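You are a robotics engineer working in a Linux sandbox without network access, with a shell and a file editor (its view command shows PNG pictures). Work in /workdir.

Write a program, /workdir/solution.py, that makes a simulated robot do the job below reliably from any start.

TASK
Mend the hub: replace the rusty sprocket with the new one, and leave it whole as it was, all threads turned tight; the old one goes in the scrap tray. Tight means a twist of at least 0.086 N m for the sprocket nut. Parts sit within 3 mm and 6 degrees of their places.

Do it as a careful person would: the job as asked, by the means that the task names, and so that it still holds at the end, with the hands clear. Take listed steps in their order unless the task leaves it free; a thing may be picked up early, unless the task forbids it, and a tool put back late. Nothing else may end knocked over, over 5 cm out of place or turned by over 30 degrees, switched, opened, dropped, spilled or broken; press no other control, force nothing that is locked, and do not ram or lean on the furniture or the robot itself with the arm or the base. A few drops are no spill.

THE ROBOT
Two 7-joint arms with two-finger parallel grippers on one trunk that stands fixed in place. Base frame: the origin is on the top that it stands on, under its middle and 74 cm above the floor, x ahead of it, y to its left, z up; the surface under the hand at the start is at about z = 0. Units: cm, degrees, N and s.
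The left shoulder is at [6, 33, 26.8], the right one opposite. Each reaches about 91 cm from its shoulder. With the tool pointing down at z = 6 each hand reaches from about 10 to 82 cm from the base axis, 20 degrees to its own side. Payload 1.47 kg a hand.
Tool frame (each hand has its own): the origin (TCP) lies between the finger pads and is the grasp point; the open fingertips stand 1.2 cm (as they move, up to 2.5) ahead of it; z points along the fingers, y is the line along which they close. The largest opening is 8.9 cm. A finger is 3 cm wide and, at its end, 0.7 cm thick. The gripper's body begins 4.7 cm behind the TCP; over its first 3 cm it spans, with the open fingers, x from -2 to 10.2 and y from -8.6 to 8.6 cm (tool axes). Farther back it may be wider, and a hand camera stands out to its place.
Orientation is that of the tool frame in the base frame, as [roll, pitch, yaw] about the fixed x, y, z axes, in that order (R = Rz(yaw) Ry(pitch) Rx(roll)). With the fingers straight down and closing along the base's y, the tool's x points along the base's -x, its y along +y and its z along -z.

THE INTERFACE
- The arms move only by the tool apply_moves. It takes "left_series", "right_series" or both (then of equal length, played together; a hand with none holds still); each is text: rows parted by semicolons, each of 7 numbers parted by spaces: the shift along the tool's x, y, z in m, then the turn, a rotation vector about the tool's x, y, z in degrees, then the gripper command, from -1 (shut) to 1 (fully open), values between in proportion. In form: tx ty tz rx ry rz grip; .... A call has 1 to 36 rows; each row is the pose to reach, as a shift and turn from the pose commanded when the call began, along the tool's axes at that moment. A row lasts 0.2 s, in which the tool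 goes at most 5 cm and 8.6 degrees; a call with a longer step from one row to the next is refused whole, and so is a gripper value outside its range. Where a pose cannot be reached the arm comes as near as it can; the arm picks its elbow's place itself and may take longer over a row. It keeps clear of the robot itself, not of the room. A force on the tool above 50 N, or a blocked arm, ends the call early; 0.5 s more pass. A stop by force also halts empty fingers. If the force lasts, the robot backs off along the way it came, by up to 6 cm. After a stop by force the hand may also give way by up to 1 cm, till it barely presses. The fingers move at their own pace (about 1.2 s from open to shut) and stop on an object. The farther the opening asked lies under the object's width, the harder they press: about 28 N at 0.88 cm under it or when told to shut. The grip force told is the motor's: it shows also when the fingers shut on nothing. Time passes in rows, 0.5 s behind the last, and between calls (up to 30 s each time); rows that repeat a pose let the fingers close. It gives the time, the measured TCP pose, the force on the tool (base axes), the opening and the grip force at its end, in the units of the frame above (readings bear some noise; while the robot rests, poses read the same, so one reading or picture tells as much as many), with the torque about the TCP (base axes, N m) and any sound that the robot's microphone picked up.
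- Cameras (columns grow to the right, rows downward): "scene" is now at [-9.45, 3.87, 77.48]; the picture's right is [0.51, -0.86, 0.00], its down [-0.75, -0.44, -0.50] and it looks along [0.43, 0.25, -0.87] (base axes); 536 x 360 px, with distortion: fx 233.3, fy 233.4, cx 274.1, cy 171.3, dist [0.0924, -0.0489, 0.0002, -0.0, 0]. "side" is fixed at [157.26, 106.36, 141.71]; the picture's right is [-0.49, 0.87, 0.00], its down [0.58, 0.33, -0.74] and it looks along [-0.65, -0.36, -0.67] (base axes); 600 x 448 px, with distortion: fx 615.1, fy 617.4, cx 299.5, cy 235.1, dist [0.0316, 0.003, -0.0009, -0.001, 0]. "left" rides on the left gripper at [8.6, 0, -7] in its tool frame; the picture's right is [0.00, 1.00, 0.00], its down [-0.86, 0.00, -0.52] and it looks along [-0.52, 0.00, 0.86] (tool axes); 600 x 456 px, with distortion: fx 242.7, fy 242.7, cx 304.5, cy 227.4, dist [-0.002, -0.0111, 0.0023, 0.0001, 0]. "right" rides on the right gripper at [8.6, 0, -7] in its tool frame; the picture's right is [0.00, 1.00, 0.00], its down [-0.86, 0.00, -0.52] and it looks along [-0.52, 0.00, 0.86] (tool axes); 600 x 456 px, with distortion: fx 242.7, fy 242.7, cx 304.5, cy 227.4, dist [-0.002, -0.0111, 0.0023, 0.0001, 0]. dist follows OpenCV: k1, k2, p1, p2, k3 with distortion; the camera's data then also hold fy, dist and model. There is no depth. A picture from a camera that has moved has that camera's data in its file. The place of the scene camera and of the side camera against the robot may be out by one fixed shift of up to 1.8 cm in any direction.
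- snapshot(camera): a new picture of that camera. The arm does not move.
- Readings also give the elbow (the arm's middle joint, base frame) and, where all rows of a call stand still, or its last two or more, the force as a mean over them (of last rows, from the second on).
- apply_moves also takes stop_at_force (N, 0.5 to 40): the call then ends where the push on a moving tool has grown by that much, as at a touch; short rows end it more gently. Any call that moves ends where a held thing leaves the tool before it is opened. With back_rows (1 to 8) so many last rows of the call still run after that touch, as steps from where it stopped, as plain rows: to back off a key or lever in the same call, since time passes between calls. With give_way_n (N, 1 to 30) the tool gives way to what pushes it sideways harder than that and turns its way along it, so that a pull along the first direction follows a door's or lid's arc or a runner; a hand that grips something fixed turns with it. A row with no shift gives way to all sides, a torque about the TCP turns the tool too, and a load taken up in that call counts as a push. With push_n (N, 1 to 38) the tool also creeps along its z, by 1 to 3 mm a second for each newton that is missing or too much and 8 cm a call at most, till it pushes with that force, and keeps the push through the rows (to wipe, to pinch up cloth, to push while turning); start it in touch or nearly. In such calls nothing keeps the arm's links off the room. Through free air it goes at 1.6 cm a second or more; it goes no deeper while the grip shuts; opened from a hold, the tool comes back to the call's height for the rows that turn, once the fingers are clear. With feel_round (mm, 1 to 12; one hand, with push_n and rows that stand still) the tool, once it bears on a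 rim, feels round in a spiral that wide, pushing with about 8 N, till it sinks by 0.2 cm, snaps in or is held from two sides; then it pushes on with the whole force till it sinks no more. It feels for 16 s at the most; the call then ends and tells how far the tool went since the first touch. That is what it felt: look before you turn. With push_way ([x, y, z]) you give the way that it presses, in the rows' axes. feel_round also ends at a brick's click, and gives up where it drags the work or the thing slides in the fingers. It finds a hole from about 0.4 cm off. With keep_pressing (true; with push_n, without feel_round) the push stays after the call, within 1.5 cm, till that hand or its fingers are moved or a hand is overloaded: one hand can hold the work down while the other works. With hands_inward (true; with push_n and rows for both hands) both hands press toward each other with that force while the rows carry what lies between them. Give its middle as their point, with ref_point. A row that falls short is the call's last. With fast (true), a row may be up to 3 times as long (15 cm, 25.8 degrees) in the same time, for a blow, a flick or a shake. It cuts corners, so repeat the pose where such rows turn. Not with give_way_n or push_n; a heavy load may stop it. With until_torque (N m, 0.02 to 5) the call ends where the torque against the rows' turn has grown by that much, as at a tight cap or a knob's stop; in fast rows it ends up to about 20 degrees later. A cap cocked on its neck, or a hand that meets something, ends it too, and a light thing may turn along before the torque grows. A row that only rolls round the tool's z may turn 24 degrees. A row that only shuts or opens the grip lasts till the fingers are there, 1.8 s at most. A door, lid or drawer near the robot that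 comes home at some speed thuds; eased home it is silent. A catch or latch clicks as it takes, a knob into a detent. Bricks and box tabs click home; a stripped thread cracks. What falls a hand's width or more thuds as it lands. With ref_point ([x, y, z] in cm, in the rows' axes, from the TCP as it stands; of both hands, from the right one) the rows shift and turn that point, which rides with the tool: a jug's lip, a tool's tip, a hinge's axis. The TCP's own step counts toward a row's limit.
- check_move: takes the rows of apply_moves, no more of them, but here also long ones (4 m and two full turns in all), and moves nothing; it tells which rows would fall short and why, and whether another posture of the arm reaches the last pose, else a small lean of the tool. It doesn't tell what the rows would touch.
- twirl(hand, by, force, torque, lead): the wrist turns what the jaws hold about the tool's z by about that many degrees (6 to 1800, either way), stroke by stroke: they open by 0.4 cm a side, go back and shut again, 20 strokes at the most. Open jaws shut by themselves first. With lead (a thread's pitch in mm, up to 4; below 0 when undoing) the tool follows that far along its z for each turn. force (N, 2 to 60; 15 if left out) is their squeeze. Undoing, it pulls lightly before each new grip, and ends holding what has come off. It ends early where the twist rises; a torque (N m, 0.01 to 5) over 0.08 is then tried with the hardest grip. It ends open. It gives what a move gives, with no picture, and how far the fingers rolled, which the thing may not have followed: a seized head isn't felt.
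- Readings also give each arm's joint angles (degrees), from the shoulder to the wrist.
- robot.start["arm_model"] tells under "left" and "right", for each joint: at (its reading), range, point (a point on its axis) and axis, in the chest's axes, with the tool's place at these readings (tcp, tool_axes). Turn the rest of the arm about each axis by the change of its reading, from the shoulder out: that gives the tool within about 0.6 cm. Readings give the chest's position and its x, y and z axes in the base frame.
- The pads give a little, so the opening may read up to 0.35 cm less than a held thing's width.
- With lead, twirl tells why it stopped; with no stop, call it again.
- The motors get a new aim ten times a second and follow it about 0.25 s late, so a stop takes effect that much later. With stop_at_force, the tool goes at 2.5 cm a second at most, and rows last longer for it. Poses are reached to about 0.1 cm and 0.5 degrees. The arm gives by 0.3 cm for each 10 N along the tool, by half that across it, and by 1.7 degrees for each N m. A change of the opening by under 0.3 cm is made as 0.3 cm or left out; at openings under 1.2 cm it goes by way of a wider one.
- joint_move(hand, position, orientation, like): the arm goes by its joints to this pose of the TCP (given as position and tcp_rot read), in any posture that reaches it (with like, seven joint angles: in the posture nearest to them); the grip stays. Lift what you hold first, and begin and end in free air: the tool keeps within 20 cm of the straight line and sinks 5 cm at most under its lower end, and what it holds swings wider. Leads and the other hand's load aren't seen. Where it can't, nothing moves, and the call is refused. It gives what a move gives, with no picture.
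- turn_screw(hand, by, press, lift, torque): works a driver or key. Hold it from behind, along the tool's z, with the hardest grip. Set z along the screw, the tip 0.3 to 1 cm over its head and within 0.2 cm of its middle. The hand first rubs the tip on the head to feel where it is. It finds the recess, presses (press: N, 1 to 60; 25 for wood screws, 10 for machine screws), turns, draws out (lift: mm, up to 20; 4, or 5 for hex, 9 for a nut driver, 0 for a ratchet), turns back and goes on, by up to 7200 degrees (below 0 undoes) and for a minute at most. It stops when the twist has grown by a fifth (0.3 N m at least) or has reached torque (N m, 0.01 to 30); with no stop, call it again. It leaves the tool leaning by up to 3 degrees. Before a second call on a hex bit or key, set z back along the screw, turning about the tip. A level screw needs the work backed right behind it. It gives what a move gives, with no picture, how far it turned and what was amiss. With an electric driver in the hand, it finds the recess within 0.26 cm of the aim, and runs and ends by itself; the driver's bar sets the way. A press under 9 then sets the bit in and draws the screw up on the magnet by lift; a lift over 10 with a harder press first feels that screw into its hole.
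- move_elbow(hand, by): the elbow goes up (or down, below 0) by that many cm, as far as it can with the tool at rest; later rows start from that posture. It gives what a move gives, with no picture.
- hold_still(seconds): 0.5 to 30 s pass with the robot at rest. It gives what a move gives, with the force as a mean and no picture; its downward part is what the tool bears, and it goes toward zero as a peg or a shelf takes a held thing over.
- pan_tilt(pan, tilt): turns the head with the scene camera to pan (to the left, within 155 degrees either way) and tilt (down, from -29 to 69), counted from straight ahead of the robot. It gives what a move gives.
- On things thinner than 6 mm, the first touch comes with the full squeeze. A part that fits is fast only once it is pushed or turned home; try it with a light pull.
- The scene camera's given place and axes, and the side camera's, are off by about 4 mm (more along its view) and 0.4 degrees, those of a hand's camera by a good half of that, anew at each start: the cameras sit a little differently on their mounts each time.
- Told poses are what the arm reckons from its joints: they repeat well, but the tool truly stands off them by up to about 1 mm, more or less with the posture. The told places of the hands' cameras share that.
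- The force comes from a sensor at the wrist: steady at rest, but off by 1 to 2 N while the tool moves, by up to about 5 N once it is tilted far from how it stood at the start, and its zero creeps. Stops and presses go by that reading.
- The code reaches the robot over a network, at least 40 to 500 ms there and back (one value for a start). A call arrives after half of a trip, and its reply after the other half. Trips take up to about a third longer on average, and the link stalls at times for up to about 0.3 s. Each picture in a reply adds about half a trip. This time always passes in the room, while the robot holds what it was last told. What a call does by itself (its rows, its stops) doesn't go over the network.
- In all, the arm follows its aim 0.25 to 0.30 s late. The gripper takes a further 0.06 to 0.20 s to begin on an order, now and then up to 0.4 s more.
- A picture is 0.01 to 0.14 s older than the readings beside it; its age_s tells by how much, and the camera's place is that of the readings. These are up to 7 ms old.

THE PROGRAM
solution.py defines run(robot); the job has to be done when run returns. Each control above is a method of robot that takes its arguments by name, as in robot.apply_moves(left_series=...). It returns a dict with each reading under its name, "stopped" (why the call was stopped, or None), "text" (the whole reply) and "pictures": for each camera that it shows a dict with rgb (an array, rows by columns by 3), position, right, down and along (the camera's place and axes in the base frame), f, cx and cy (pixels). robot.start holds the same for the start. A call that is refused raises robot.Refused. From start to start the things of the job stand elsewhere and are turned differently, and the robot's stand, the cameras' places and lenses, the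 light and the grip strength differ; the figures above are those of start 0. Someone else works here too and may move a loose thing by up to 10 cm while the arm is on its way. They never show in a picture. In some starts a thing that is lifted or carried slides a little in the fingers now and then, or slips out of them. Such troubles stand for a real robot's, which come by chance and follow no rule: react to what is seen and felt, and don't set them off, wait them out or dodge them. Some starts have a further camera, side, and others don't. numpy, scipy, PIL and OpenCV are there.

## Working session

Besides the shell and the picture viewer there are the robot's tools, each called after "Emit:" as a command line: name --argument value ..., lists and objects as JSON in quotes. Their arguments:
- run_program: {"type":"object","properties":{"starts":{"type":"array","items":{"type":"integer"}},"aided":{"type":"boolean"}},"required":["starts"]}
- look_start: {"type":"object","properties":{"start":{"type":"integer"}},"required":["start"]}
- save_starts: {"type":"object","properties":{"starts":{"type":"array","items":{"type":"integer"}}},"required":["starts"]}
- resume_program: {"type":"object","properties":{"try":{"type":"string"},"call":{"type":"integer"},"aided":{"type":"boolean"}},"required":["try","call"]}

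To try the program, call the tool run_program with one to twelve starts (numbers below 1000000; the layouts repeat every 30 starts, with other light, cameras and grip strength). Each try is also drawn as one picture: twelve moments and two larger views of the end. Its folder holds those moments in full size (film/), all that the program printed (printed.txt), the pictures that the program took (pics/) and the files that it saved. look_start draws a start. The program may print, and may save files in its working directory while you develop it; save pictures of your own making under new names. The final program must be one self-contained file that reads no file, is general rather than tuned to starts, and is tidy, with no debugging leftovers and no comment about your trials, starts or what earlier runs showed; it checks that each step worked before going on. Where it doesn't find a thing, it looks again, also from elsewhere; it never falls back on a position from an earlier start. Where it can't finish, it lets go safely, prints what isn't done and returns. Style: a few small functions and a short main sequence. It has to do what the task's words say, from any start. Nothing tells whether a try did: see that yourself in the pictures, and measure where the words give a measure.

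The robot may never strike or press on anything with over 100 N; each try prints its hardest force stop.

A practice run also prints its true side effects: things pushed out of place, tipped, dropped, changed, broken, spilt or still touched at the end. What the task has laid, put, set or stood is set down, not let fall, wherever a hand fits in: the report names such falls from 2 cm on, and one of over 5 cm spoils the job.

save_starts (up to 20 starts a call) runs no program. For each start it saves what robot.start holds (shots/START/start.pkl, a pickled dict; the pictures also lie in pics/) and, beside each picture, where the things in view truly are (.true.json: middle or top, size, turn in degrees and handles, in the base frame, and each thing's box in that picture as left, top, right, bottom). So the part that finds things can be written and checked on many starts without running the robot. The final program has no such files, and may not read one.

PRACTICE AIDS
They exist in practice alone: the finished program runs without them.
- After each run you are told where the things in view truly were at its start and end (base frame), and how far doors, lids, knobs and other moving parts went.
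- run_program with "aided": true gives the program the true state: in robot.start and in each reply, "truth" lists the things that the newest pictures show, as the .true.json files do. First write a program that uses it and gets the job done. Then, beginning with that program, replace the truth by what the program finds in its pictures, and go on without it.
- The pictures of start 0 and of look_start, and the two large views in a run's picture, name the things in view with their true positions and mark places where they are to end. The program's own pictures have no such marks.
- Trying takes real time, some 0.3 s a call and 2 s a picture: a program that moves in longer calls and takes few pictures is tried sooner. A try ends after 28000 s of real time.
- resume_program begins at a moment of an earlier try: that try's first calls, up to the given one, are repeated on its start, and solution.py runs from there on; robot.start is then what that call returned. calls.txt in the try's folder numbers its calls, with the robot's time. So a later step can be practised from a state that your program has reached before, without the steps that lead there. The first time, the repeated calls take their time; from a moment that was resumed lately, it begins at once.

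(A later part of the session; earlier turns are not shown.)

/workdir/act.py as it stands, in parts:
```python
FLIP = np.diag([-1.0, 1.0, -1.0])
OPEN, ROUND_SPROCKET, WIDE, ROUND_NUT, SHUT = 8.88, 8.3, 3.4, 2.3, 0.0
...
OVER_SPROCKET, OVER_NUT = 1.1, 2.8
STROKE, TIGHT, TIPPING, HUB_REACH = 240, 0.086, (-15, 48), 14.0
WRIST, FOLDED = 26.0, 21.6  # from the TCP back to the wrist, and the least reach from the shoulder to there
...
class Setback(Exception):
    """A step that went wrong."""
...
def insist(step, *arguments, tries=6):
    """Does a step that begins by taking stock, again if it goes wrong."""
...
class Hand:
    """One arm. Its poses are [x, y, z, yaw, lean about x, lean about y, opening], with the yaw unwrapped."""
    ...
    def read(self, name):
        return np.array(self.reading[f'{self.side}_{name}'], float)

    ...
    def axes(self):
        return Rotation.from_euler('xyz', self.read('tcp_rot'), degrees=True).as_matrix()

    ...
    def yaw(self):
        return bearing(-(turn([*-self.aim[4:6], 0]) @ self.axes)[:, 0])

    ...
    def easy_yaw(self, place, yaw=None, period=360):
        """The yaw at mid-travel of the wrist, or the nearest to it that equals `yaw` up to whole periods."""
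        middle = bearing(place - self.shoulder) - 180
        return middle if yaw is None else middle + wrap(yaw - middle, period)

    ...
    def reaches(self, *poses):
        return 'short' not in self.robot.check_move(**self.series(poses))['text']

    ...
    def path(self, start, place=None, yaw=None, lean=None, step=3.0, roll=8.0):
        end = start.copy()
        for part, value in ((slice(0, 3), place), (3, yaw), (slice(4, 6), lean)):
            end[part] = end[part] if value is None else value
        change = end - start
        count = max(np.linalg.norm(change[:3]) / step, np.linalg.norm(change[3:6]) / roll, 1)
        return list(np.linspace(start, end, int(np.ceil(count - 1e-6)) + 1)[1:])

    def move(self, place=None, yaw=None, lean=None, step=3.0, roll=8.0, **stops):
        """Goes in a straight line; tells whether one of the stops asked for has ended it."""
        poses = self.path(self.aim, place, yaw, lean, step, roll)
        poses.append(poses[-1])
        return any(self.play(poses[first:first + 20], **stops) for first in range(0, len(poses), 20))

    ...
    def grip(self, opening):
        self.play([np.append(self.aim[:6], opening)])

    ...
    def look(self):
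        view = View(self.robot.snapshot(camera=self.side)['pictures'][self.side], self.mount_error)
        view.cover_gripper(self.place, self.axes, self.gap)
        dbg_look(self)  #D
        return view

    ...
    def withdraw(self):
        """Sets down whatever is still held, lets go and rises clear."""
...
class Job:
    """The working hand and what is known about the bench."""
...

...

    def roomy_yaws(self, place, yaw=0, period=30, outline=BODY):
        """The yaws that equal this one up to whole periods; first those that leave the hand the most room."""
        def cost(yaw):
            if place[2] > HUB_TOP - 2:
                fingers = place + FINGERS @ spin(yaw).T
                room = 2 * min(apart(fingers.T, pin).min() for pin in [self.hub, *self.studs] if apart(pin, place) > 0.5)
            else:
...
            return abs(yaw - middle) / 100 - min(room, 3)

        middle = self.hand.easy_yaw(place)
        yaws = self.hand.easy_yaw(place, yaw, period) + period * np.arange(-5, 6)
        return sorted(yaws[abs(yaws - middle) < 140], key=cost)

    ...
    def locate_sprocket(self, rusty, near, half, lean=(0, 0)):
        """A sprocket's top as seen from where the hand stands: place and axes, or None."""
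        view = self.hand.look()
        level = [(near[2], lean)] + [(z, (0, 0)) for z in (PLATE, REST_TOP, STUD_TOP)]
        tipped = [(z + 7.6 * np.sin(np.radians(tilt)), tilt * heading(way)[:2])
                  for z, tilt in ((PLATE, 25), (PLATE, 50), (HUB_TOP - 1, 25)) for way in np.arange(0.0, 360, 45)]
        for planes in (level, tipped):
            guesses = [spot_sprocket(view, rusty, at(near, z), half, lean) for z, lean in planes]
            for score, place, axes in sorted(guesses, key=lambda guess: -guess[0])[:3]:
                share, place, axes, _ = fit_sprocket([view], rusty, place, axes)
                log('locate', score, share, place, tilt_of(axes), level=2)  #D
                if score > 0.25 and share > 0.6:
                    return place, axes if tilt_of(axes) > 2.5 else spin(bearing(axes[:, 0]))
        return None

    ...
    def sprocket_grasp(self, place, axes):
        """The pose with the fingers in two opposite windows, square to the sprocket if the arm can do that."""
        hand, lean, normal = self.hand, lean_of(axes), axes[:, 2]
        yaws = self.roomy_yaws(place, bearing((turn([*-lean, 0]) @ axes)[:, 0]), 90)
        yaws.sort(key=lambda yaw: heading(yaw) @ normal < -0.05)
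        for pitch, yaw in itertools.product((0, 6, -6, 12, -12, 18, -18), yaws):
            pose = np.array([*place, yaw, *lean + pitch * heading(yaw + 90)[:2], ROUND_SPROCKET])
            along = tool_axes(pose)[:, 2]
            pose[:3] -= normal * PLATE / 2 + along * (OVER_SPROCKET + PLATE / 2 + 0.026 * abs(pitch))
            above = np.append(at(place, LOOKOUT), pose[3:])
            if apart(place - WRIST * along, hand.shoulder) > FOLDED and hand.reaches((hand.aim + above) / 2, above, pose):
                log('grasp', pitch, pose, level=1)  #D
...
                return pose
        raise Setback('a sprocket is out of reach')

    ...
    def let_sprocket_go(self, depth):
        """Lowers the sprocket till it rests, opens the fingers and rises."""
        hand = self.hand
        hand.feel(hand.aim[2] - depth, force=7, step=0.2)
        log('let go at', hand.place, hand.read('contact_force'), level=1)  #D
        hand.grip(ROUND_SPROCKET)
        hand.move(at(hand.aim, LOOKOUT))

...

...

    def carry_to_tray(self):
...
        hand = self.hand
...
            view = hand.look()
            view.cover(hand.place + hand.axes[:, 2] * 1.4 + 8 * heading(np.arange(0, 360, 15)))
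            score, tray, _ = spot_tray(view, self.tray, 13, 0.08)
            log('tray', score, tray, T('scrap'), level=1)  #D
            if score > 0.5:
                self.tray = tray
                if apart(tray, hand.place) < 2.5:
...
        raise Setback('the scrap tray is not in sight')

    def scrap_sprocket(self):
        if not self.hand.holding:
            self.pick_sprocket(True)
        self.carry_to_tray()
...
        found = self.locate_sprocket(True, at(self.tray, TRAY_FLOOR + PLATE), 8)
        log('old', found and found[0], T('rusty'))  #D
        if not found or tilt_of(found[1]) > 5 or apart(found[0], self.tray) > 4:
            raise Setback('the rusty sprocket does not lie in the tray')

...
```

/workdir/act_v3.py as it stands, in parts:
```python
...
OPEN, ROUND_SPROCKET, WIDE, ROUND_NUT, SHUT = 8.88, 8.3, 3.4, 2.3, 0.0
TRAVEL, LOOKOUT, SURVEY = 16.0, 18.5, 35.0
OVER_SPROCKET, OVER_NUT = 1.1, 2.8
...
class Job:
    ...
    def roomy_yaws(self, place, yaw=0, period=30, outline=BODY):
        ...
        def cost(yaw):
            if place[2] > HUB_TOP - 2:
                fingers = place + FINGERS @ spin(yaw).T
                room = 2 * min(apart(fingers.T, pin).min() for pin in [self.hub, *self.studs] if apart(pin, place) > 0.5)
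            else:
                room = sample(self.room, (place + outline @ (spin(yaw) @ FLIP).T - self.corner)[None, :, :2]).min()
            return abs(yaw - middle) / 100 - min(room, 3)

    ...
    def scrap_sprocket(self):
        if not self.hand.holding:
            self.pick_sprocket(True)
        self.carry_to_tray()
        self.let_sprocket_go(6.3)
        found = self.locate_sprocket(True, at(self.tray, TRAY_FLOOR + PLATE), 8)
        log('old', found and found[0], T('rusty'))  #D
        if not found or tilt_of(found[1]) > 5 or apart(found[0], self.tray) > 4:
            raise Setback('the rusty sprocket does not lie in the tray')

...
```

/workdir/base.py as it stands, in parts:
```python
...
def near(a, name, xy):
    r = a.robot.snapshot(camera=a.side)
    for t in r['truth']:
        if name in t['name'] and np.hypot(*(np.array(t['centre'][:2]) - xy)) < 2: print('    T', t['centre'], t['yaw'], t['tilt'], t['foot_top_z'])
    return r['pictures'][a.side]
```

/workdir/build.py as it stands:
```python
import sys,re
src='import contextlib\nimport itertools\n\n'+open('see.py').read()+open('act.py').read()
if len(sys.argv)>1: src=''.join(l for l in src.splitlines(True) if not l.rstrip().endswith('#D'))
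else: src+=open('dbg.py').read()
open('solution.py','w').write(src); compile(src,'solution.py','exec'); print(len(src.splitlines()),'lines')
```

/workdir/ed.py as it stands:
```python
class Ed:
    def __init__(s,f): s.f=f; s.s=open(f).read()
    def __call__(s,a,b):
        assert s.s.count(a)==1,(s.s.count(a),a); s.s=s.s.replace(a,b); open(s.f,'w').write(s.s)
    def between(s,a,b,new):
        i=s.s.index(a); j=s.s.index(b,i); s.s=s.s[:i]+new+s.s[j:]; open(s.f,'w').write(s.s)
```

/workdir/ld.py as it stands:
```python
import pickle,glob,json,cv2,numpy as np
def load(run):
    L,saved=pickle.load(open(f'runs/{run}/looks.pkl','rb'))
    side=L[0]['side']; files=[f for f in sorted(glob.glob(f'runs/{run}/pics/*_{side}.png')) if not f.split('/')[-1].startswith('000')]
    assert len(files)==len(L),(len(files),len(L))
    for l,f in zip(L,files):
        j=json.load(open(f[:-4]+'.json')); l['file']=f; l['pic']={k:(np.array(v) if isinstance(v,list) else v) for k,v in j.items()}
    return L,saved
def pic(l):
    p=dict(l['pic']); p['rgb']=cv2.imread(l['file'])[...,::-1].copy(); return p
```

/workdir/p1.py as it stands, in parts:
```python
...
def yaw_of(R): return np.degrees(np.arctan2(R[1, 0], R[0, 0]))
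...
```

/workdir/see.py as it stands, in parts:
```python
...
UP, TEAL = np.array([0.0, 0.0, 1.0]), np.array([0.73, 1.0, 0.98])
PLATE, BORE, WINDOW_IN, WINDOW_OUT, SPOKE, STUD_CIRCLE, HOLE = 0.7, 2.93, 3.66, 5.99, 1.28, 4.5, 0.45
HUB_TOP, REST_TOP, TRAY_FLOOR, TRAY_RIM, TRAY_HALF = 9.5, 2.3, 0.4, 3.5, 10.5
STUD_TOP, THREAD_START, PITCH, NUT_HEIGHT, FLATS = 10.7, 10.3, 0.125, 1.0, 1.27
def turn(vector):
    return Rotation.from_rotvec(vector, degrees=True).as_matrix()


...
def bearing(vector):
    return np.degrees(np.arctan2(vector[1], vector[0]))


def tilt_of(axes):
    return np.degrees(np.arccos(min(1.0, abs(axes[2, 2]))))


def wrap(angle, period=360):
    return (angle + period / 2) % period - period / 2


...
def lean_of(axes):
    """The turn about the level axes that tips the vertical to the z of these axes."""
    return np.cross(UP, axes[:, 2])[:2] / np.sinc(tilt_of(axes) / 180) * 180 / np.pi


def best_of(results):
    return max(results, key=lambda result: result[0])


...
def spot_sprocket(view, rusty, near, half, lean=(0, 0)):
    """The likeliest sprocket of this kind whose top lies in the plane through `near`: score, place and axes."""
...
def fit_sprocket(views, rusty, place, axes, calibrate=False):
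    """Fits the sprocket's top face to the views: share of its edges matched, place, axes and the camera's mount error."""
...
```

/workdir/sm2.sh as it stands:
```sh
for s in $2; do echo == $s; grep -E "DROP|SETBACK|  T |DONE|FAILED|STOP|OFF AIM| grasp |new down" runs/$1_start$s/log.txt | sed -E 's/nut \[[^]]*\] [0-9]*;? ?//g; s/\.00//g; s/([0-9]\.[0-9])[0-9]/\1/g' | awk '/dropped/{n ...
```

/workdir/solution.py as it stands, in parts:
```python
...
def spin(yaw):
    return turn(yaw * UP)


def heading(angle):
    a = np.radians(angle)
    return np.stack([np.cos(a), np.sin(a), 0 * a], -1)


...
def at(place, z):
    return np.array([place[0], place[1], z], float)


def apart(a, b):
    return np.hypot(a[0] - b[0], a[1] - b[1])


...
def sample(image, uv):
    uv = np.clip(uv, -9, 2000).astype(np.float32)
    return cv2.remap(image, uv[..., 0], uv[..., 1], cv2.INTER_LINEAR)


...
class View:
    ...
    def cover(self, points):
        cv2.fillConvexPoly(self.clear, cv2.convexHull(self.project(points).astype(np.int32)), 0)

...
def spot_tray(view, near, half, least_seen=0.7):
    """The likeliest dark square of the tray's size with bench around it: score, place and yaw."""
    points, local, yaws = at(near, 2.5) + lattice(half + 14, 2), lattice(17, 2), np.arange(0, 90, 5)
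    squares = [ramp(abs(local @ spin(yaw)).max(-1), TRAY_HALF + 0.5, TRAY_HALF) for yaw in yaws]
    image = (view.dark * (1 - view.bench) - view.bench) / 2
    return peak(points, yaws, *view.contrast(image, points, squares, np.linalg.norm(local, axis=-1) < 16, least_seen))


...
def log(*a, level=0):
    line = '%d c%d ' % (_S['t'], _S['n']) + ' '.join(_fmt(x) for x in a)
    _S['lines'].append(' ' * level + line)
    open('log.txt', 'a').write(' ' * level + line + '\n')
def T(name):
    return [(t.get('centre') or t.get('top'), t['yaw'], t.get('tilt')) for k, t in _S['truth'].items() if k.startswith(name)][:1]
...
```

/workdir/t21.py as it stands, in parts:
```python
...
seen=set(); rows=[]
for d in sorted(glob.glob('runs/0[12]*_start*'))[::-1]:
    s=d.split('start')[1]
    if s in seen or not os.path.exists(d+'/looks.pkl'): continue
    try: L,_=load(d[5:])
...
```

```bash
cd /workdir && grep -h MOVED runs/*/log.txt | cut -c1-120 | head -8; grep -l MOVED runs/*/log.txt | wc -l
python - <<'E'
from ed import Ed
rep=Ed('act.py')
rep("TRAVEL, LOOKOUT, SURVEY = 16.0, 18.5, 35.0","OVER_RIM, TRAVEL, LOOKOUT, SURVEY = 6.4, 16.0, 18.5, 35.0")
rep('''    def roomy_yaws(self''','''    def room_at(self, places):
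        """How far the nearest of these places lies from anything tall."""
        return sample(self.room, (places - self.corner)[None, :, :2]).min()

    def roomy_yaws(self''')
rep("room = sample(self.room, (place + outline @ (spin(yaw) @ FLIP).T - self.corner)[None, :, :2]).min()","room = self.room_at(place + outline @ (spin(yaw) @ FLIP).T)")
rep('''                log('grasp', pitch, pose, level=1)  #D
''','''                log('grasp', pitch, pose, level=1)  #D
                self.pitch = pitch
''')
rep.between("    def carry_to_tray(self):","    def scrap_sprocket(self):",'''    def way_in(self):
        """A place beside the tray from which the sprocket can be carried low to its middle."""
        def merit(place):
            return (min(self.room_at(np.linspace(place, self.tray, 20)), 9.5) + min(apart(place, self.tray), 18) / 2
                    + min(apart(place, self.hand.shoulder), 23) - apart(place, self.hub) / 6 - apart(place, self.tray) / 10)

        return max((self.hub + radius * way for radius in (17, 18, 20, 22) for way in heading(np.arange(0, 360, 5))), key=merit)

    def carry_to_tray(self):
        """Brings the held sprocket low over the middle of the tray, wherever that stands now."""
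        hand = self.hand
        high = self.room_at(np.linspace(hand.place, self.tray, 20)) < 8.5
        start = at(self.way_in() if high else hand.aim, OVER_RIM)
        yaw = self.roomy_yaws(start)[0] if high else hand.aim[3]
        (hand.travel if high else hand.move)(start, yaw, self.pitch * heading(yaw + 90)[:2])
        for z in (OVER_RIM, OVER_RIM, OVER_RIM, 11, 24, OVER_RIM):
            yaw = np.clip(yaw, *hand.easy_yaw(self.tray) + [-140, 140])
            hand.move(at(self.tray, z), yaw, self.pitch * heading(yaw + 90)[:2])
            view = hand.look()
            view.cover(hand.place + hand.axes[:, 2] * 1.4 + 8 * heading(np.arange(0, 360, 15)))
            score, tray, _ = spot_tray(view, self.tray, 13, 0.08)
            log('tray', score, tray, T('scrap'), level=1)  #D
            if score > 0.5:
                self.tray = tray
                if apart(tray, hand.place) < 2.5:
                    return hand.move(at(tray, OVER_RIM))
        raise Setback('the scrap tray is not in sight')

''')
rep("self.let_sprocket_go(6.3)","self.let_sprocket_go(OVER_RIM - 1.7)")
E
python build.py; cat > t23.py <<'E'
import sys,glob,os,re,types,pickle,cv2,numpy as np
import solution as S
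np.set_printoptions(precision=1,suppress=True,linewidth=200)
seen=set(); ims=[]
for d in sorted(glob.glob('runs/0[12]*_start*'))[::-1]:
    s=int(d.split('start')[1])%30
    if s in seen or not os.path.exists(d+'/looks.pkl'): continue
    L,sv=pickle.load(open(d+'/looks.pkl','rb'))
    if 'map' not in sv or len(sv['map'])!=4: continue
    m=re.search(r'tray \(\S+ \[(\S+) (\S+) ',open(d+'/log.txt').read())
    if not m: continue
    seen.add(s); bare,low,spots,hub=sv['map']
    j=S.Job(None); j.hub=hub; j.tray=np.array([float(m[1]),float(m[2]),2.5]); j.corner=S.at(hub,0)-[55,55,0]
    mask=cv2.medianBlur(np.uint8(bare|low),3); j.room=cv2.distanceTransform(mask,cv2.DIST_L2,5)-cv2.distanceTransform(1-mask,cv2.DIST_L2,5)
    j.hand=types.SimpleNamespace(shoulder=np.array([6,33*np.sign(hub[1]),0]))
    P=j.way_in(); line=np.linspace(P,j.tray,20)
    print(s,'r%.0f'%S.apart(P,hub),'tray %.1f'%S.apart(P,j.tray),'room %.1f'%j.room_at(line),'hub %.1f'%min(S.apart(p,hub) for p in line),'sh %.0f'%S.apart(P,j.hand.shoulder),'nut %.0f'%min(S.apart(P,q) for q in spots),end=' | ' if len(seen)%2 else '\n')
    im=cv2.resize(np.uint8(np.dstack([bare*120+low*60]*3)),None,fx=2,fy=2,interpolation=0); px=lambda p:tuple(int(v) for v in (p-j.corner)[:2]*2)
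    cv2.circle(im,px(P),15,(0,0,255)); cv2.line(im,px(P),px(j.tray),(0,0,255)); cv2.circle(im,px(j.hand.shoulder),5,(255,0,0),-1)
    for q in spots: cv2.circle(im,px(q),2,(0,255,255),-1)
    cv2.putText(im,str(s),(3,14),0,.5,(255,255,255)); ims.append(im)
while len(ims)%6: ims.append(ims[0]*0)
cv2.imwrite('o.png',np.vstack([np.hstack(ims[i:i+6]) for i in range(0,len(ims),6)]))
E
python t23.py
```

```text
628 c238 MOVED sprocket rest (16.50 19.20 0.80) (16.80 20.10 0.80)
517 c230 MOVED scrap tray (21.10 -6.40 1.80) (18.80 -3.90 1.80)
500 c203 MOVED leaflet (28.50 -53.90 13.30) (27.30 -54.60 13.30)
1118 c589 MOVED leaflet (28.50 -53.90 13.30) (27.50 -54.40 13.30)
1412 c776 MOVED leaflet (27.50 -54.40 13.30) (28.20 -54.50 13.30)
750 c361 MOVED sprocket rest (31.50 -4.00 0.80) (31.40 -0.90 0.80)
708 c326 MOVED sprocket rest (31.70 -1.60 0.80) (31.80 -0.60 0.80)
759 c361 MOVED sprocket rest (31.80 -0.60 0.80) (31.60 -0.30 0.80)
8
1107 lines
19 r17 tray 18.6 room 9.9 hub 17.0 sh 42 nut 3 | 22 r17 tray 19.1 room 9.5 hub 17.0 sh 47 nut 20
18 r17 tray 18.3 room 9.3 hub 17.0 sh 36 nut 16 | 17 r18 tray 18.7 room 10.3 hub 18.0 sh 31 nut 8
16 r17 tray 18.3 room 9.9 hub 17.0 sh 29 nut 2 | 15 r17 tray 18.0 room 9.9 hub 17.0 sh 42 nut 4
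13 r17 tray 18.6 room 10.0 hub 17.0 sh 42 nut 6 | 12 r17 tray 18.0 room 9.7 hub 17.0 sh 50 nut 2
11 r17 tray 18.2 room 9.8 hub 17.0 sh 27 nut 27 | 10 r17 tray 17.8 room 9.8 hub 17.0 sh 32 nut 3
5 r17 tray 18.4 room 9.7 hub 17.0 sh 33 nut 3 | 2 r17 tray 17.9 room 9.5 hub 17.0 sh 35 nut 37
29 r17 tray 18.0 room 9.9 hub 17.0 sh 42 nut 7 | 28 r17 tray 18.7 room 9.7 hub 17.0 sh 41 nut 6
26 r17 tray 18.4 room 9.5 hub 16.9 sh 42 nut 4 | 25 r18 tray 18.6 room 10.0 hub 17.7 sh 43 nut 3
24 r17 tray 18.0 room 9.9 hub 17.0 sh 51 nut 23 | 23 r17 tray 18.4 room 9.5 hub 17.0 sh 41 nut 17
21 r17 tray 18.0 room 9.9 hub 17.0 sh 36 nut 5 | 9 r17 tray 18.3 room 10.0 hub 17.0 sh 30 nut 25
8 r17 tray 18.4 room 10.0 hub 17.0 sh 30 nut 2 | 7 r17 tray 18.5 room 9.5 hub 17.0 sh 35 nut 22
3 r17 tray 19.1 room 9.8 hub 17.0 sh 32 nut 4 | 20 r17 tray 19.0 room 9.5 hub 17.0 sh 35 nut 36
14 r17 tray 18.1 room 9.5 hub 17.0 sh 35 nut 5 | 0 r17 tray 18.8 room 9.9 hub 17.0 sh 29 nut 27
6 r17 tray 18.5 room 9.6 hub 16.8 sh 52 nut 21 | 27 r20 tray 18.4 room 9.1 hub 19.8 sh 44 nut 1
4 r20 tray 18.5 room 8.5 hub 19.3 sh 40 nut 17 | 
```

View /workdir/o.png

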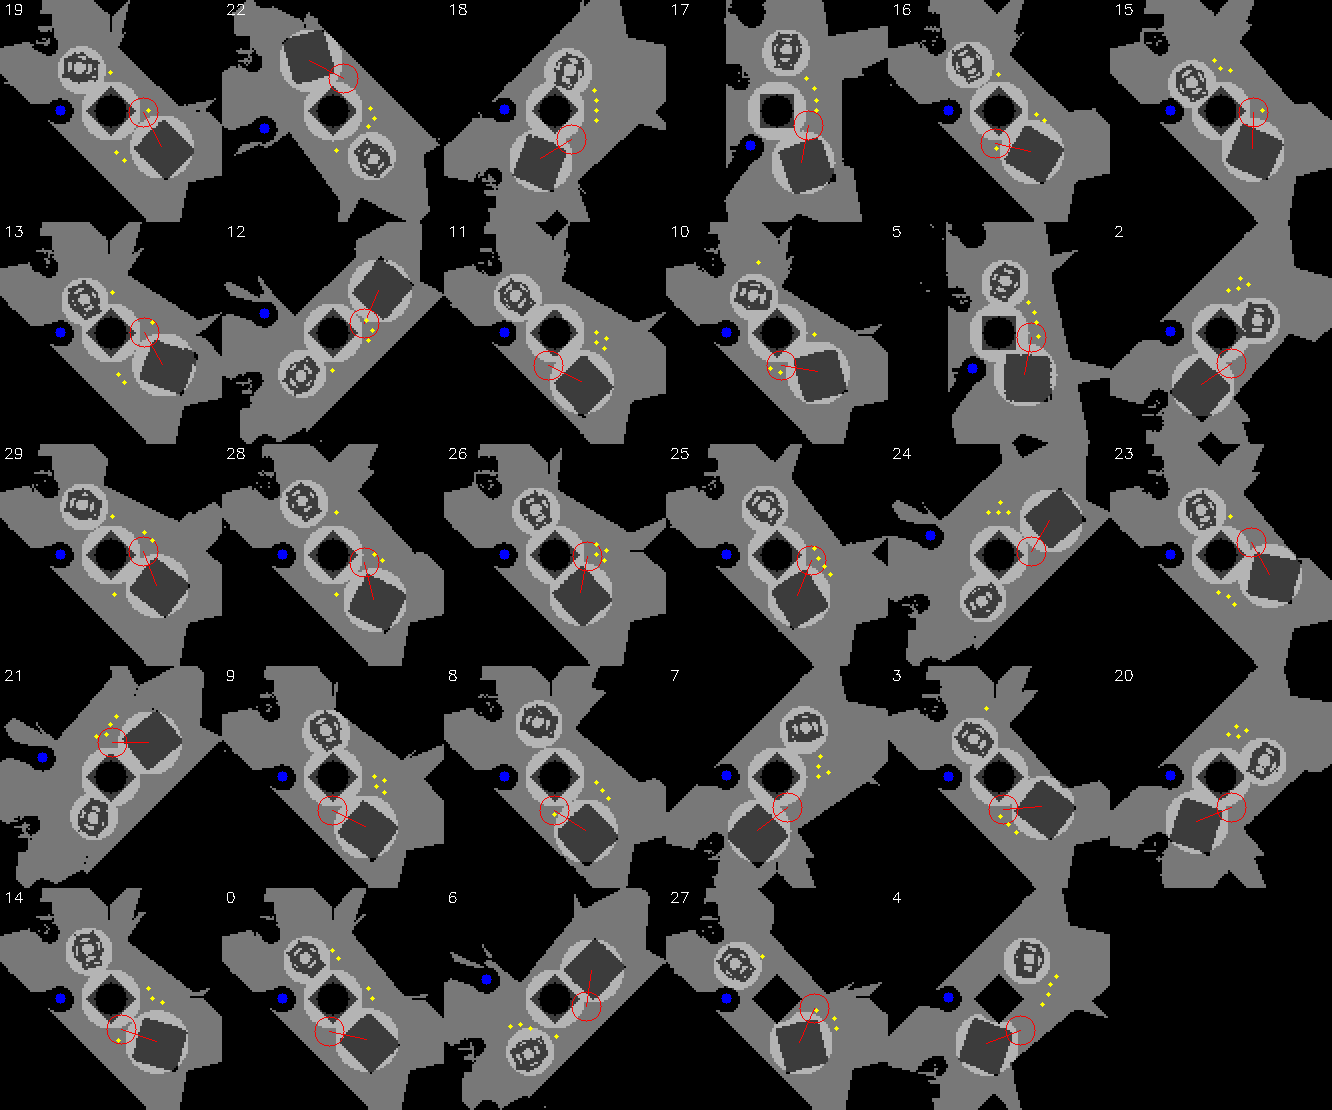

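```bash
cd /workdir && python - <<'E'
from ed import Ed
rep=Ed('act.py')
rep.between("        def merit(place):","        return max((self.hub",'''        def merit(place):
            room, from_nuts = self.room_at(np.linspace(place, self.tray, 20)), min(apart(place, spot) for spot in self.spots)
            clear = np.minimum([room, apart(place, self.tray), apart(place, self.hand.shoulder), from_nuts], [9.5, 18, 23, 9])
            return clear @ [3, 1, 1, 0.2] - apart(place, self.hub) / 5 - apart(place, self.tray) / 8

''')
E
python build.py; sed -i 's/    P=j.way_in()/    j.spots=spots; P=j.way_in()/' t23.py; python t23.py | cut -c1-120; grep -E "DROP|SETBACK|  T " runs/024_start35/log.txt | sed -E 's/nut \[[^]]*\] [0-9]*;? ?//g' | tail -8 | cut -c1-150; grep -E "DROP|SETBACK|  T " runs/024_start25/log.txt | sed -E 's/nut \[[^]]*\] [0-9]*;? ?//g' | tail -14 | head -6| cut -c1-150
cat > t24.py <<'E'
from ld import *
ims=[]
for run,n in (('024_start35',325),('024_start25',404)):
    L,_=load(run); ls=[l for l in L if l['n']>n-3][:4]; print([l['n'] for l in ls]); ims.append(np.hstack([cv2.imread(l['file'])[:330,60:540] for l in ls[1:4]]))
cv2.imwrite('o.png',np.vstack(ims))
E
python t24.py
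```

```text
1108 lines
19 r18 tray 18.0 room 10.3 hub 18.0 sh 36 nut 7 | 22 r17 tray 19.1 room 9.5 hub 17.0 sh 47 nut 20
18 r18 tray 18.3 room 10.3 hub 18.0 sh 37 nut 16 | 17 r18 tray 18.7 room 10.3 hub 18.0 sh 31 nut 8
16 r17 tray 22.8 room 9.5 hub 16.8 sh 25 nut 6 | 15 r17 tray 19.2 room 9.8 hub 17.0 sh 27 nut 29
13 r17 tray 18.6 room 10.0 hub 17.0 sh 42 nut 6 | 12 r17 tray 18.4 room 9.5 hub 17.0 sh 40 nut 15
11 r17 tray 18.2 room 9.8 hub 17.0 sh 27 nut 27 | 10 r17 tray 17.8 room 9.8 hub 17.0 sh 32 nut 3
5 r17 tray 18.4 room 9.7 hub 17.0 sh 33 nut 3 | 2 r17 tray 17.9 room 9.5 hub 17.0 sh 35 nut 37
29 r17 tray 18.0 room 9.9 hub 17.0 sh 42 nut 7 | 28 r17 tray 18.7 room 9.7 hub 17.0 sh 41 nut 6
26 r17 tray 19.1 room 9.5 hub 16.8 sh 25 nut 31 | 25 r17 tray 17.4 room 9.5 hub 16.9 sh 25 nut 30
24 r17 tray 18.0 room 9.9 hub 17.0 sh 51 nut 23 | 23 r17 tray 18.4 room 9.5 hub 17.0 sh 41 nut 17
21 r17 tray 18.7 room 9.9 hub 17.0 sh 52 nut 29 | 9 r17 tray 18.3 room 10.0 hub 17.0 sh 30 nut 25
8 r18 tray 18.0 room 10.4 hub 18.0 sh 41 nut 8 | 7 r17 tray 18.5 room 9.5 hub 17.0 sh 35 nut 22
3 r17 tray 17.6 room 9.7 hub 17.0 sh 33 nut 5 | 20 r17 tray 19.0 room 9.5 hub 17.0 sh 35 nut 36
14 r17 tray 18.3 room 9.7 hub 17.0 sh 42 nut 6 | 0 r17 tray 18.8 room 9.9 hub 17.0 sh 29 nut 27
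6 r17 tray 18.5 room 9.6 hub 16.8 sh 52 nut 21 | 27 r22 tray 18.8 room 9.4 hub 21.3 sh 46 nut 1
4 r20 tray 18.5 room 8.5 hub 19.3 sh 40 nut 17 | 
884 c398 SETBACK mount_sprocket a sprocket is nowhere in sight [18.65 14.92 21.53] 8.36
884 c400    T new [24.30 9.20 6.20] 51; rusty [31.60 36.50 0.80] 0
959 c434 SETBACK mount_sprocket a sprocket is nowhere in sight [18.60 14.95 21.46] 8.36
959 c436    T new [24.30 9.20 6.20] 51; rusty [31.60 36.50 0.80] 0
1035 c471 SETBACK mount_sprocket a sprocket is nowhere in sight [18.59 14.92 21.52] 8.36
1035 c473    T new [24.30 9.20 6.20] 51; rusty [31.60 36.50 0.80] 0
1110 c507 SETBACK fit_new_sprocket a sprocket is nowhere in sight [18.58 14.96 21.50] 8.36
1110 c509    T new [24.30 9.20 6.20] 51; rusty [31.60 36.50 0.80] 0
750 c367 DROP at [24.86 9.64 8.36]
751 c368 SETBACK mount_sprocket dropped [24.91 9.66 13.40] 3.37
751 c370    T new [25 9.50 2.00] 0; rusty [41.40 53.20 0.80] 0
803 c404 DROP at [30.84 32.77 18.50]
805 c405 SETBACK mount_sprocket dropped [30.84 32.75 18.46] 3.41
805 c407    T new [29.90 24.80 6.10] 51; rusty [41.40 53.20 0.80] 0
[327, 332, 337, 344]
[406, 411, 421, 430]
```

View /workdir/o.png

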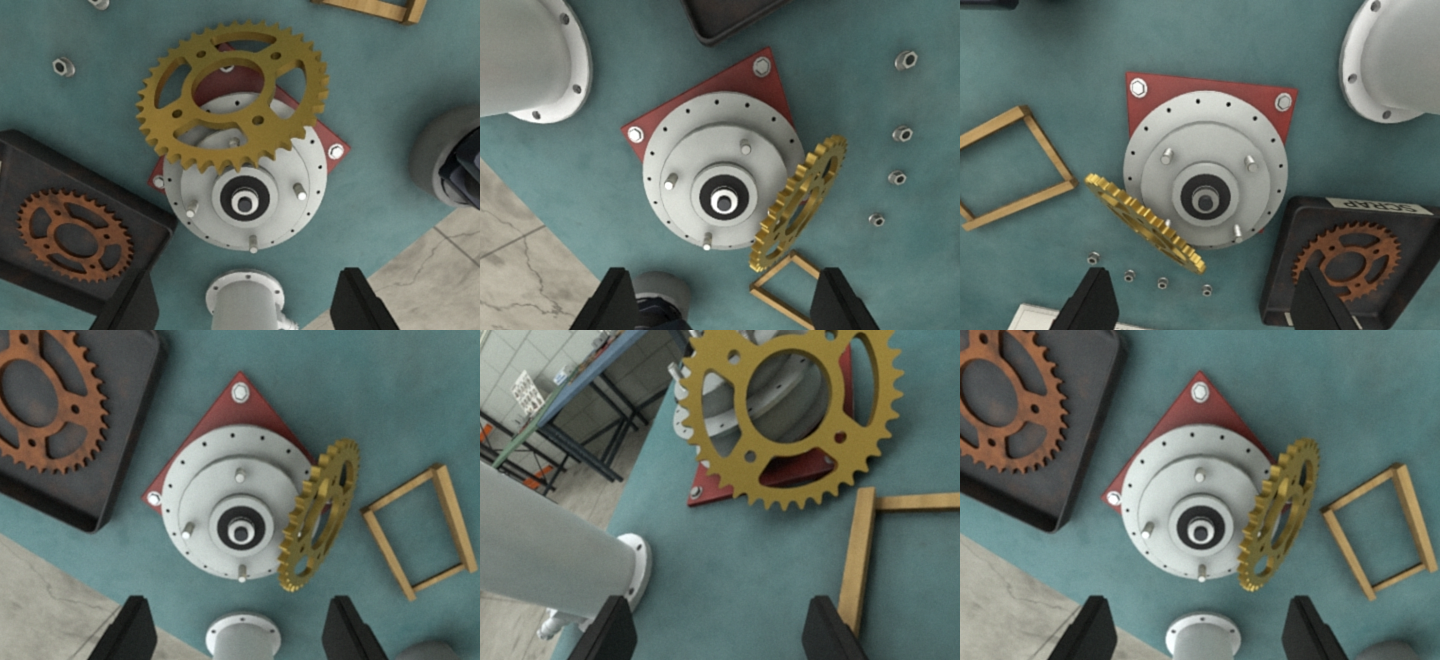

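```bash
cd /workdir && python - <<'E'
from ed import Ed
rep=Ed('see.py')
rep('''def best_of(results):''','''def yaw_of(axes):
    """The turn about the vertical that is left of these axes without their lean."""
    return bearing((turn([*-lean_of(axes), 0]) @ axes)[:, 0])


def best_of(results):''')
rep=Ed('act.py')
rep("return bearing(-(turn([*-self.aim[4:6], 0]) @ self.axes)[:, 0])","return yaw_of(self.axes @ FLIP)")
rep.between("        level = [(near[2], lean)]","            for score, place, axes in sorted(guesses",'''        ways = heading(np.arange(0.0, 360, 45))
        level = [(near, half, lean)] + [(at(near, z), half) for z in (PLATE, REST_TOP, STUD_TOP)]
        tipped = [(at(near, z), half, tilt * way[:2]) for z, tilt in ((3.9, 25), (6.5, 50), (11.7, 25)) for way in ways]
        propped = [(at(self.hub + out * way, z), 4, tilt * np.cross(UP, way)[:2])
                   for out, z, tilt in ((8.4, 6.4, 51), (12, 5.2, 35)) for way in heading(np.arange(0, 360, 20))]
        for planes in (level, tipped + propped):
            guesses = [spot_sprocket(view, rusty, *plane) for plane in planes]
''')
rep.between("        hand, lean, normal = self.hand, lean_of(axes), axes[:, 2]","        raise Setback('a sprocket is out of reach')",'''        hand, normal = self.hand, axes[:, 2]
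        yaws = sorted(self.roomy_yaws(place, yaw_of(axes), 90), key=lambda yaw: heading(yaw) @ normal < -0.05)
        for pitch, yaw in itertools.product((0, 6, -6, 12, -12, 18, -18, 24, -24), yaws):
            frame = axes @ spin(yaw - yaw_of(axes)) @ turn([0, pitch, 0])
            depth = OVER_SPROCKET + PLATE / 2 + 0.026 * abs(pitch) * (tilt_of(axes) < 30)
            grasp = place - normal * PLATE / 2 + frame[:, 2] * depth
            pose = np.array([*grasp, yaw + wrap(yaw_of(frame) - yaw), *lean_of(frame), ROUND_SPROCKET])
            above = np.append(at(place, LOOKOUT), pose[3:])
            if (tilt_of(frame) < STEEPEST and apart(place + WRIST * frame[:, 2], hand.shoulder) > FOLDED
                    and hand.reaches((hand.aim + above) / 2, above, pose)):
                log('grasp', pitch, pose, level=1)  #D
                self.pitch = pitch
                return pose
''')
rep("STROKE, TIGHT, TIPPING, HUB_REACH = 240, 0.086, (-15, 48), 14.0","STROKE, TIGHT, TIPPING, STEEPEST, HUB_REACH = 240, 0.086, (-15, 48), 39, 14.0")
E
cat > mk.py <<'E'
"""mk.py RUN harness: solution.py = debug build + the state of the job in RUN + harness"""
import sys,re,pickle,os,numpy as np,cv2,base64,zlib
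run,h=sys.argv[1:3]; os.system('python build.py >/dev/null')
L,sv=pickle.load(open(f'runs/{run}/looks.pkl','rb')); bare,low,spots,hub=sv['map']; txt=open(f'runs/{run}/log.txt').read()
tray=re.search(r'tray \(\S+ \[(\S+) (\S+) ',txt); new=re.search(r'new \(\S+ \[(\S+) (\S+) ',txt); yaw=re.search(r' hub \S+ \[[^]]*\] (\S+) ',txt)[1]
mask=cv2.medianBlur(np.uint8(bare|low),3)
open('solution.py','a').write(f'''
import base64, zlib
def restore(robot):
    job = Job(robot); hand = job.hand = Hand(robot, {L[0]['side']!r}); hand.mount_error = np.array({L[-1]['err'].tolist()})
    job.hub = np.array({hub.tolist()}); job.hub_yaw = {yaw}; job.tray = np.array([{tray[1]}, {tray[2]}, 2.5]); job.new = np.array([{new[1]}, {new[2]}, 2.3])
    job.studs = [job.hub + STUD_CIRCLE * heading(job.hub_yaw + a) for a in (45, 225, 135, 315)]; job.spots = list(np.array({np.array(spots).tolist()}))
    mask = np.frombuffer(zlib.decompress(base64.b64decode({base64.b64encode(zlib.compress(mask.tobytes())).decode()!r})), np.uint8).reshape({mask.shape}).copy()
    job.room = cv2.distanceTransform(mask, cv2.DIST_L2, 5) - cv2.distanceTransform(1 - mask, cv2.DIST_L2, 5); job.corner = at(job.hub, 0) - [55, 55, 0]
    hand.aim[4:6] = lean_of(hand.axes @ FLIP); hand.whereabouts = hand.place; job.pitch = 0
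    return job
'''+open(h).read())
E
cat > ex18.py <<'E'
def _run(robot):
    job = restore(robot); hand = job.hand; hand.grip(WIDE)
    try: insist(job.mount_sprocket, tries=3); print('MOUNTED')
    except Setback as s: print(s)
    hand.withdraw()
E
python mk.py 024_start25 ex18.py; grep -E "DROP" runs/024_start35/log.txt | tail -1
```

```text
736 c325 DROP at [18.60 14.94 18.50]
```

Emit:
resume_program --try "024_start25" --call 405 --aided true

```text
start 25: the program ran to its end; ended at 828 s after 14 calls; force stops 0; side effects: rs worn was dropped, not set down; picture: runs/031_start25/film.png
truly, at the start (base frame, cm): new sprocket middle [24.9, 9.7, 2.0], turned -143.0 degrees; sprocket nut middle [30.8, 28.3, 10.0], turned -135.0 degrees; sprocket nut middle [35.3, 32.8, 10.0], turned -135.0 degrees; sprocket nut middle [30.8, 37.3, 10.0], turned -135.0 degrees; sprocket nut middle [26.3, 32.8, 10.0], turned -135.0 degrees; rusty sprocket middle [30.8, 32.8, 9.2], turned -135.0 degrees; scrap top [41.5, 53.1, 0.4], turned -122.0 degrees; leaflet middle [58.6, 5.6, 13.3], turned -127.0 degrees; scrap tray middle [41.5, 53.1, 1.8], turned -122.0 degrees; sprocket rest middle [24.9, 9.7, 0.8], turned -143.0 degrees
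truly, at the end (base frame, cm): new sprocket middle [29.9, 24.8, 6.1], turned -138.0 degrees; sprocket nut middle [54.9, 38.8, 0.5], turned -15.0 degrees; sprocket nut middle [49.8, 29.8, 0.5], turned 105.0 degrees; sprocket nut middle [51.9, 34.5, 0.5], turned 106.0 degrees; sprocket nut middle [57.9, 42.7, 0.5], turned -15.0 degrees; rusty sprocket middle [41.4, 53.2, 0.8], turned 27.0 degrees; scrap top [41.5, 53.1, 0.4], turned -122.0 degrees; scrap tray middle [41.5, 53.1, 1.8], turned -122.0 degrees; sprocket rest middle [24.9, 9.7, 0.8], turned -143.0 degrees
Once more, as a sprocket is out of reach.
Once more, as a sprocket is out of reach.
a sprocket is out of reach
t 828 real 30
```

```bash
cd /workdir && cut -c1-170 $(ls -d runs/* | tail -1)/log.txt | grep -v " ease " | head -40; python mk.py 024_start35 ex18.py
```

```text
  811 c5 locate 0.22 0.11 [23.01 21.23 1.95] 26.67
  811 c5 locate 0.19 0.18 [31.30 21.31 8.65] 18.13
  811 c5 locate 0.17 0.10 [22.02 20.15 0.19] 15.34
  811 c5 locate 0.35 0.48 [30.03 24.91 6.64] 52.91
  811 c5 locate 0.34 0.13 [32.74 29.67 12.35] 34.66
  811 c5 locate 0.32 0.82 [16.10 16.62 -19.84] 65.46
811 c5 SETBACK mount_sprocket a sprocket is out of reach [30.84 32.75 21.52] 8.32
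811 c7    T new [29.90 24.80 6.10] 51; nut [54.90 38.80 0.50] 0; nut [49.80 29.80 0.50] 0; nut [51.90 34.50 0.50] 0; nut [57.90 42.70 0.50] 0; rusty [41.40 53.20 0.80] 0
  816 c9 locate 0.21 0.11 [22.93 21.22 2.08] 26.11
  816 c9 locate 0.19 0.18 [31.34 21.35 8.52] 20.97
  816 c9 locate 0.17 0.14 [22.25 20.23 0.04] 18.05
  816 c9 locate 0.34 0.52 [30.06 24.94 6.72] 52.92
  816 c9 locate 0.34 0.13 [32.41 29.27 11.67] 36.17
  816 c9 locate 0.32 0.75 [15.84 16.72 -19.75] 65.32
816 c9 SETBACK mount_sprocket a sprocket is out of reach [30.84 32.75 21.52] 8.32
816 c11    T new [29.90 24.80 6.10] 51; nut [54.90 38.80 0.50] 0; nut [49.80 29.80 0.50] 0; nut [51.90 34.50 0.50] 0; nut [57.90 42.70 0.50] 0; rusty [41.40 53.20 0.80] 0
  822 c13 locate 0.22 0.10 [22.91 21.20 1.99] 26.05
  822 c13 locate 0.19 0.18 [31.34 21.34 8.48] 21.29
  822 c13 locate 0.17 0.11 [21.86 20.38 0.83] 18.37
  822 c13 locate 0.34 0.41 [30.11 24.96 6.73] 53.64
  822 c13 locate 0.34 0.12 [33.11 29.63 12.60] 35.42
  822 c13 locate 0.32 0.74 [15.76 16.77 -19.68] 65.38
```

```bash
cd /workdir && python - <<'E'
from ed import Ed
rep=Ed('act.py')
rep('''            for score, place, axes in sorted(guesses, key=lambda guess: -guess[0])[:3]:
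                share, place, axes, _ = fit_sprocket([view], rusty, place, axes)''','''            for score, rough, axes in sorted(guesses, key=lambda guess: -guess[0])[:3]:
                share, place, axes, _ = fit_sprocket([view], rusty, rough, axes)''')
rep("if score > 0.25 and share > 0.6:","if score > 0.25 and share > 0.6 and np.linalg.norm(place - rough) < 5:")
E
python mk.py 024_start25 ex18.py
```

```text
(no output)
```

Emit:
resume_program --try "024_start25" --call 405 --aided true

```text
start 25: the program ran to its end; ended at 912 s after 73 calls; force stops 0; side effects: rs worn was dropped, not set down; picture: runs/032_start25/film.png
truly, at the start (base frame, cm): new sprocket middle [24.9, 9.7, 2.0], turned -143.0 degrees; sprocket nut middle [30.8, 28.3, 10.0], turned -135.0 degrees; sprocket nut middle [35.3, 32.8, 10.0], turned -135.0 degrees; sprocket nut middle [30.8, 37.3, 10.0], turned -135.0 degrees; sprocket nut middle [26.3, 32.8, 10.0], turned -135.0 degrees; rusty sprocket middle [30.8, 32.8, 9.2], turned -135.0 degrees; scrap top [41.5, 53.1, 0.4], turned -122.0 degrees; leaflet middle [58.6, 5.6, 13.3], turned -127.0 degrees; scrap tray middle [41.5, 53.1, 1.8], turned -122.0 degrees; sprocket rest middle [24.9, 9.7, 0.8], turned -143.0 degrees
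truly, at the end (base frame, cm): new sprocket middle [30.9, 32.8, 9.2], turned -45.0 degrees; sprocket nut middle [54.9, 38.8, 0.5], turned -15.0 degrees; sprocket nut middle [49.8, 29.8, 0.5], turned 105.0 degrees; sprocket nut middle [51.9, 34.5, 0.5], turned 106.0 degrees; sprocket nut middle [57.9, 42.7, 0.5], turned -15.0 degrees; rusty sprocket middle [41.4, 53.2, 0.8], turned 27.0 degrees; scrap top [41.5, 53.1, 0.4], turned -122.0 degrees; scrap tray middle [41.5, 53.1, 1.8], turned -122.0 degrees; sprocket rest middle [24.9, 9.7, 0.8], turned -143.0 degrees
MOUNTED
t 911 real 115
```

```bash
cd /workdir && cut -c1-150 $(ls -d runs/* | tail -1)/log.txt | grep -vE " ease |settle|locate 0.[0-9]* 0.[0-4]|  T " | head -30; python mk.py 024_start35 ex18.py
```

```text
  811 c5 locate 0.34 0.53 [30.01 24.90 6.59] 52.56
   818 c7 straighten [-16 -48 14 156 11 71 49.00] [-0 -46 1 157 0 70 60.00] [-0.01 0.01 -0.01] None
   822 c9 straighten [-16 -48 14 156 11 71 110.00] [-0 -46 1 157 1 70 120.00] [0.01 -0.03 -0.01] None
   830 c12 straighten [20 -48 -16 156 -13 71 52.00] [0 -46 0 157 0 70 40.00] [-0.01 0.02 -0.01] None
   834 c14 straighten [20 -48 -16 156 -12 71 -28.00] [1 -46 -0 157 -0 70 -40.00] [-0.04 -0.04 0.02] None
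   838 c16 straighten [22 -48 -18 156 -14 72 -106.00] [2 -46 -1 157 -1 70 -119.00] [0 -0.01 -0.03] None
  838 c17 locate 0.25 0.70 [29.83 24.78 6.61] 52.88
  838 c17 locate 0.65 0.84 [29.88 24.53 6.35] 50.95
 838 c18 grasp 18 [30.02 23.95 7.31 -301.83 35.57 4.28 8.30]
   845 c20 straighten [6 -38 18 154 -5 71 -100.00] [13 -37 12 154 -9 72 -96.00] [-0 -0.02 -0.02] None
   847 c22 straighten [14 -18 29 142 -15 81 -76.00] [20 -17 23 142 -17 81 -74.00] [0.06 0 -0.02] None
  852 c24 locate 0.79 0.96 [29.88 24.48 6.38] 51.73
 859 c28 gripped 7.39 [0 0 0.50]
   879 c46 straighten [20 -20 21 145 -18 80 -77.00] [17 -20 24 145 -17 80 -78.00] [-0.03 -0.06 -0.03] None
  884 c49 level 0.71 [-0.04 0.12 -3.02] [-13.63 -13.65] 0.02 [0.14 0.03 1.11]
  886 c51 level 0.92 [-0.07 0.07 0.03] [0.29 0.30] 0.20 [0.18 0.03 1.18]
  888 c53 level 0.91 [-0.01 -0.01 0.02] [0.14 0.02] -0.26 [0.14 0.02 1.17]
905 c68 new down by 1.91 [0 0.00]
   906 c69 stopped stopped in row 1 (left hand): the force on the tool changed by as much as w [30.47 33.14 10.98] [-1 -50 -15 180 7 39 -62.00]
 906 c69 let go at [30.47 33.14 10.98] [-1.30 -0.30 -2.60]
  909 c72 locate 0.67 0.93 [30.87 32.78 9.52] 0.59
909 c72 new ([0.03 0.01 0.02] 0.00) (((30.90 32.80 9.20) -45.00 0))
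```

Emit:
resume_program --try "024_start35" --call 326 --aided true

```text
start 35: the program ran to its end; ended at 886 s after 105 calls; force stops 0; side effects: rs worn was dropped, not set down; picture: runs/033_start35/film.png
truly, at the start (base frame, cm): new sprocket middle [21.8, -9.8, 2.0], turned -65.0 degrees; sprocket nut middle [21.8, 11.8, 10.0], turned -90.0 degrees; sprocket nut middle [21.8, 18.2, 10.0], turned -90.0 degrees; sprocket nut middle [15.4, 18.2, 10.0], turned -90.0 degrees; sprocket nut middle [15.4, 11.8, 10.0], turned -90.0 degrees; rusty sprocket middle [18.6, 15.0, 9.2], turned -90.0 degrees; scrap top [31.7, 36.1, 0.4], turned -89.0 degrees; leaflet middle [58.4, 4.9, 13.3], turned -103.0 degrees; scrap tray middle [31.7, 36.1, 1.8], turned -89.0 degrees; sprocket rest middle [21.8, -9.8, 0.8], turned -65.0 degrees
truly, at the end (base frame, cm): new sprocket middle [18.6, 15.0, 9.2], turned -90.0 degrees; sprocket nut middle [36.6, 5.0, 0.5], turned 30.0 degrees; sprocket nut middle [33.6, 0.1, 0.5], turned 30.0 degrees; sprocket nut middle [37.6, 10.1, 0.5], turned 150.0 degrees; sprocket nut middle [38.6, 17.0, 0.5], turned 30.0 degrees; rusty sprocket middle [31.6, 36.5, 0.8], turned 0.0 degrees; scrap top [31.7, 36.1, 0.4], turned -89.0 degrees; scrap tray middle [31.7, 36.1, 1.8], turned -89.0 degrees; sprocket rest middle [21.7, -9.8, 0.8], turned -65.0 degrees
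Once more, as the held part has slipped out.
MOUNTED
t 886 real 158
```

```bash
cd /workdir && cut -c1-150 $(ls -d runs/* | tail -1)/log.txt | grep -vE " ease |settle|locate 0.[0-9]* 0.[0-4]|  T " | head -30
```

```text
  744 c5 locate 0.65 0.86 [24.43 8.92 6.47] 50.80
 744 c6 grasp 18 [24.92 8.66 7.45 -242.32 18.73 28.90 8.30]
  757 c10 locate 0.77 0.92 [24.46 8.94 6.38] 51.78
 769 c16 gripped 7.38 [-0.10 -0.20 0.70]
  793 c36 level 0.90 [0.06 0.13 -3.01] [-18.28 -0.58] 0.53 [0.17 0.02 1.16]
  796 c38 level 0.91 [0.02 0.04 -0.06] [0.11 -0.01] -0.24 [0.15 0.01 1.12]
  799 c40 level 0.90 [-0.03 -0.05 0.03] [-0.21 -0.08] -0.23 [0.15 0.02 1.10]
  801 c42 level 0.90 [0.04 0.02 0.07] [0.18 0.02] 0.18 [0.13 0.02 1.11]
   804 c43 stopped stopped in row 5 (left hand): the force on the tool changed by as much as w [18.77 15.38 13.20] [79 -92 -55 180 -52 74 -10.00]
805 c44 STOP stopped in row 2 (left hand): the held thing left the tool; the commanded p [18.73 15.40 15.16] [82 -93 -50 178 -48 76 -9.00]
807 c45 SETBACK mount_sprocket the held part has slipped out [18.71 15.40 15.14] 3.39
   813 c50 straighten [91 -91 -37 168 -36 82 -5.00] [56 -75 -12 171 -2 69 -39.00] [0.01 -0.01 0.01] None
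  815 c52 locate 0.62 0.95 [18.62 14.94 9.53] 0.16
 815 c53 grasp 0 [18.62 14.94 10.63 -270.47 0 0 8.30]
  821 c56 locate 0.72 0.83 [18.66 14.94 9.54] 0.48
 831 c61 gripped 7.38 [-0.60 -0.10 0.50]
  853 c79 level 0.81 [0.05 -0.01 -3.04] [-0.71 -0.08] -0.06 [-0.01 0.04 1.15]
  856 c81 level 0.81 [0.03 0.03 0.07] [0.36 -0.01] -0.07 [-0 0.03 1.16]
  858 c83 level 0.81 [-0 -0.02 -0.01] [-0.17 -0.04] -0.06 [0.02 0 1.14]
879 c100 new down by 2.30 [0 0.00]
   880 c101 stopped stopped in row 2 (left hand): the force on the tool changed by as much as w [18.60 14.96 10.70] [57 -45 -3 175 -2 50 -34.00]
 880 c101 let go at [18.60 14.96 10.70] [0.30 -0.50 -4.80]
  883 c104 locate 0.67 0.89 [18.60 14.91 9.54] 0.13
883 c104 new ([0 -0.03 0.04] 0.00) (((18.60 15.00 9.20) -90.00 0))
```

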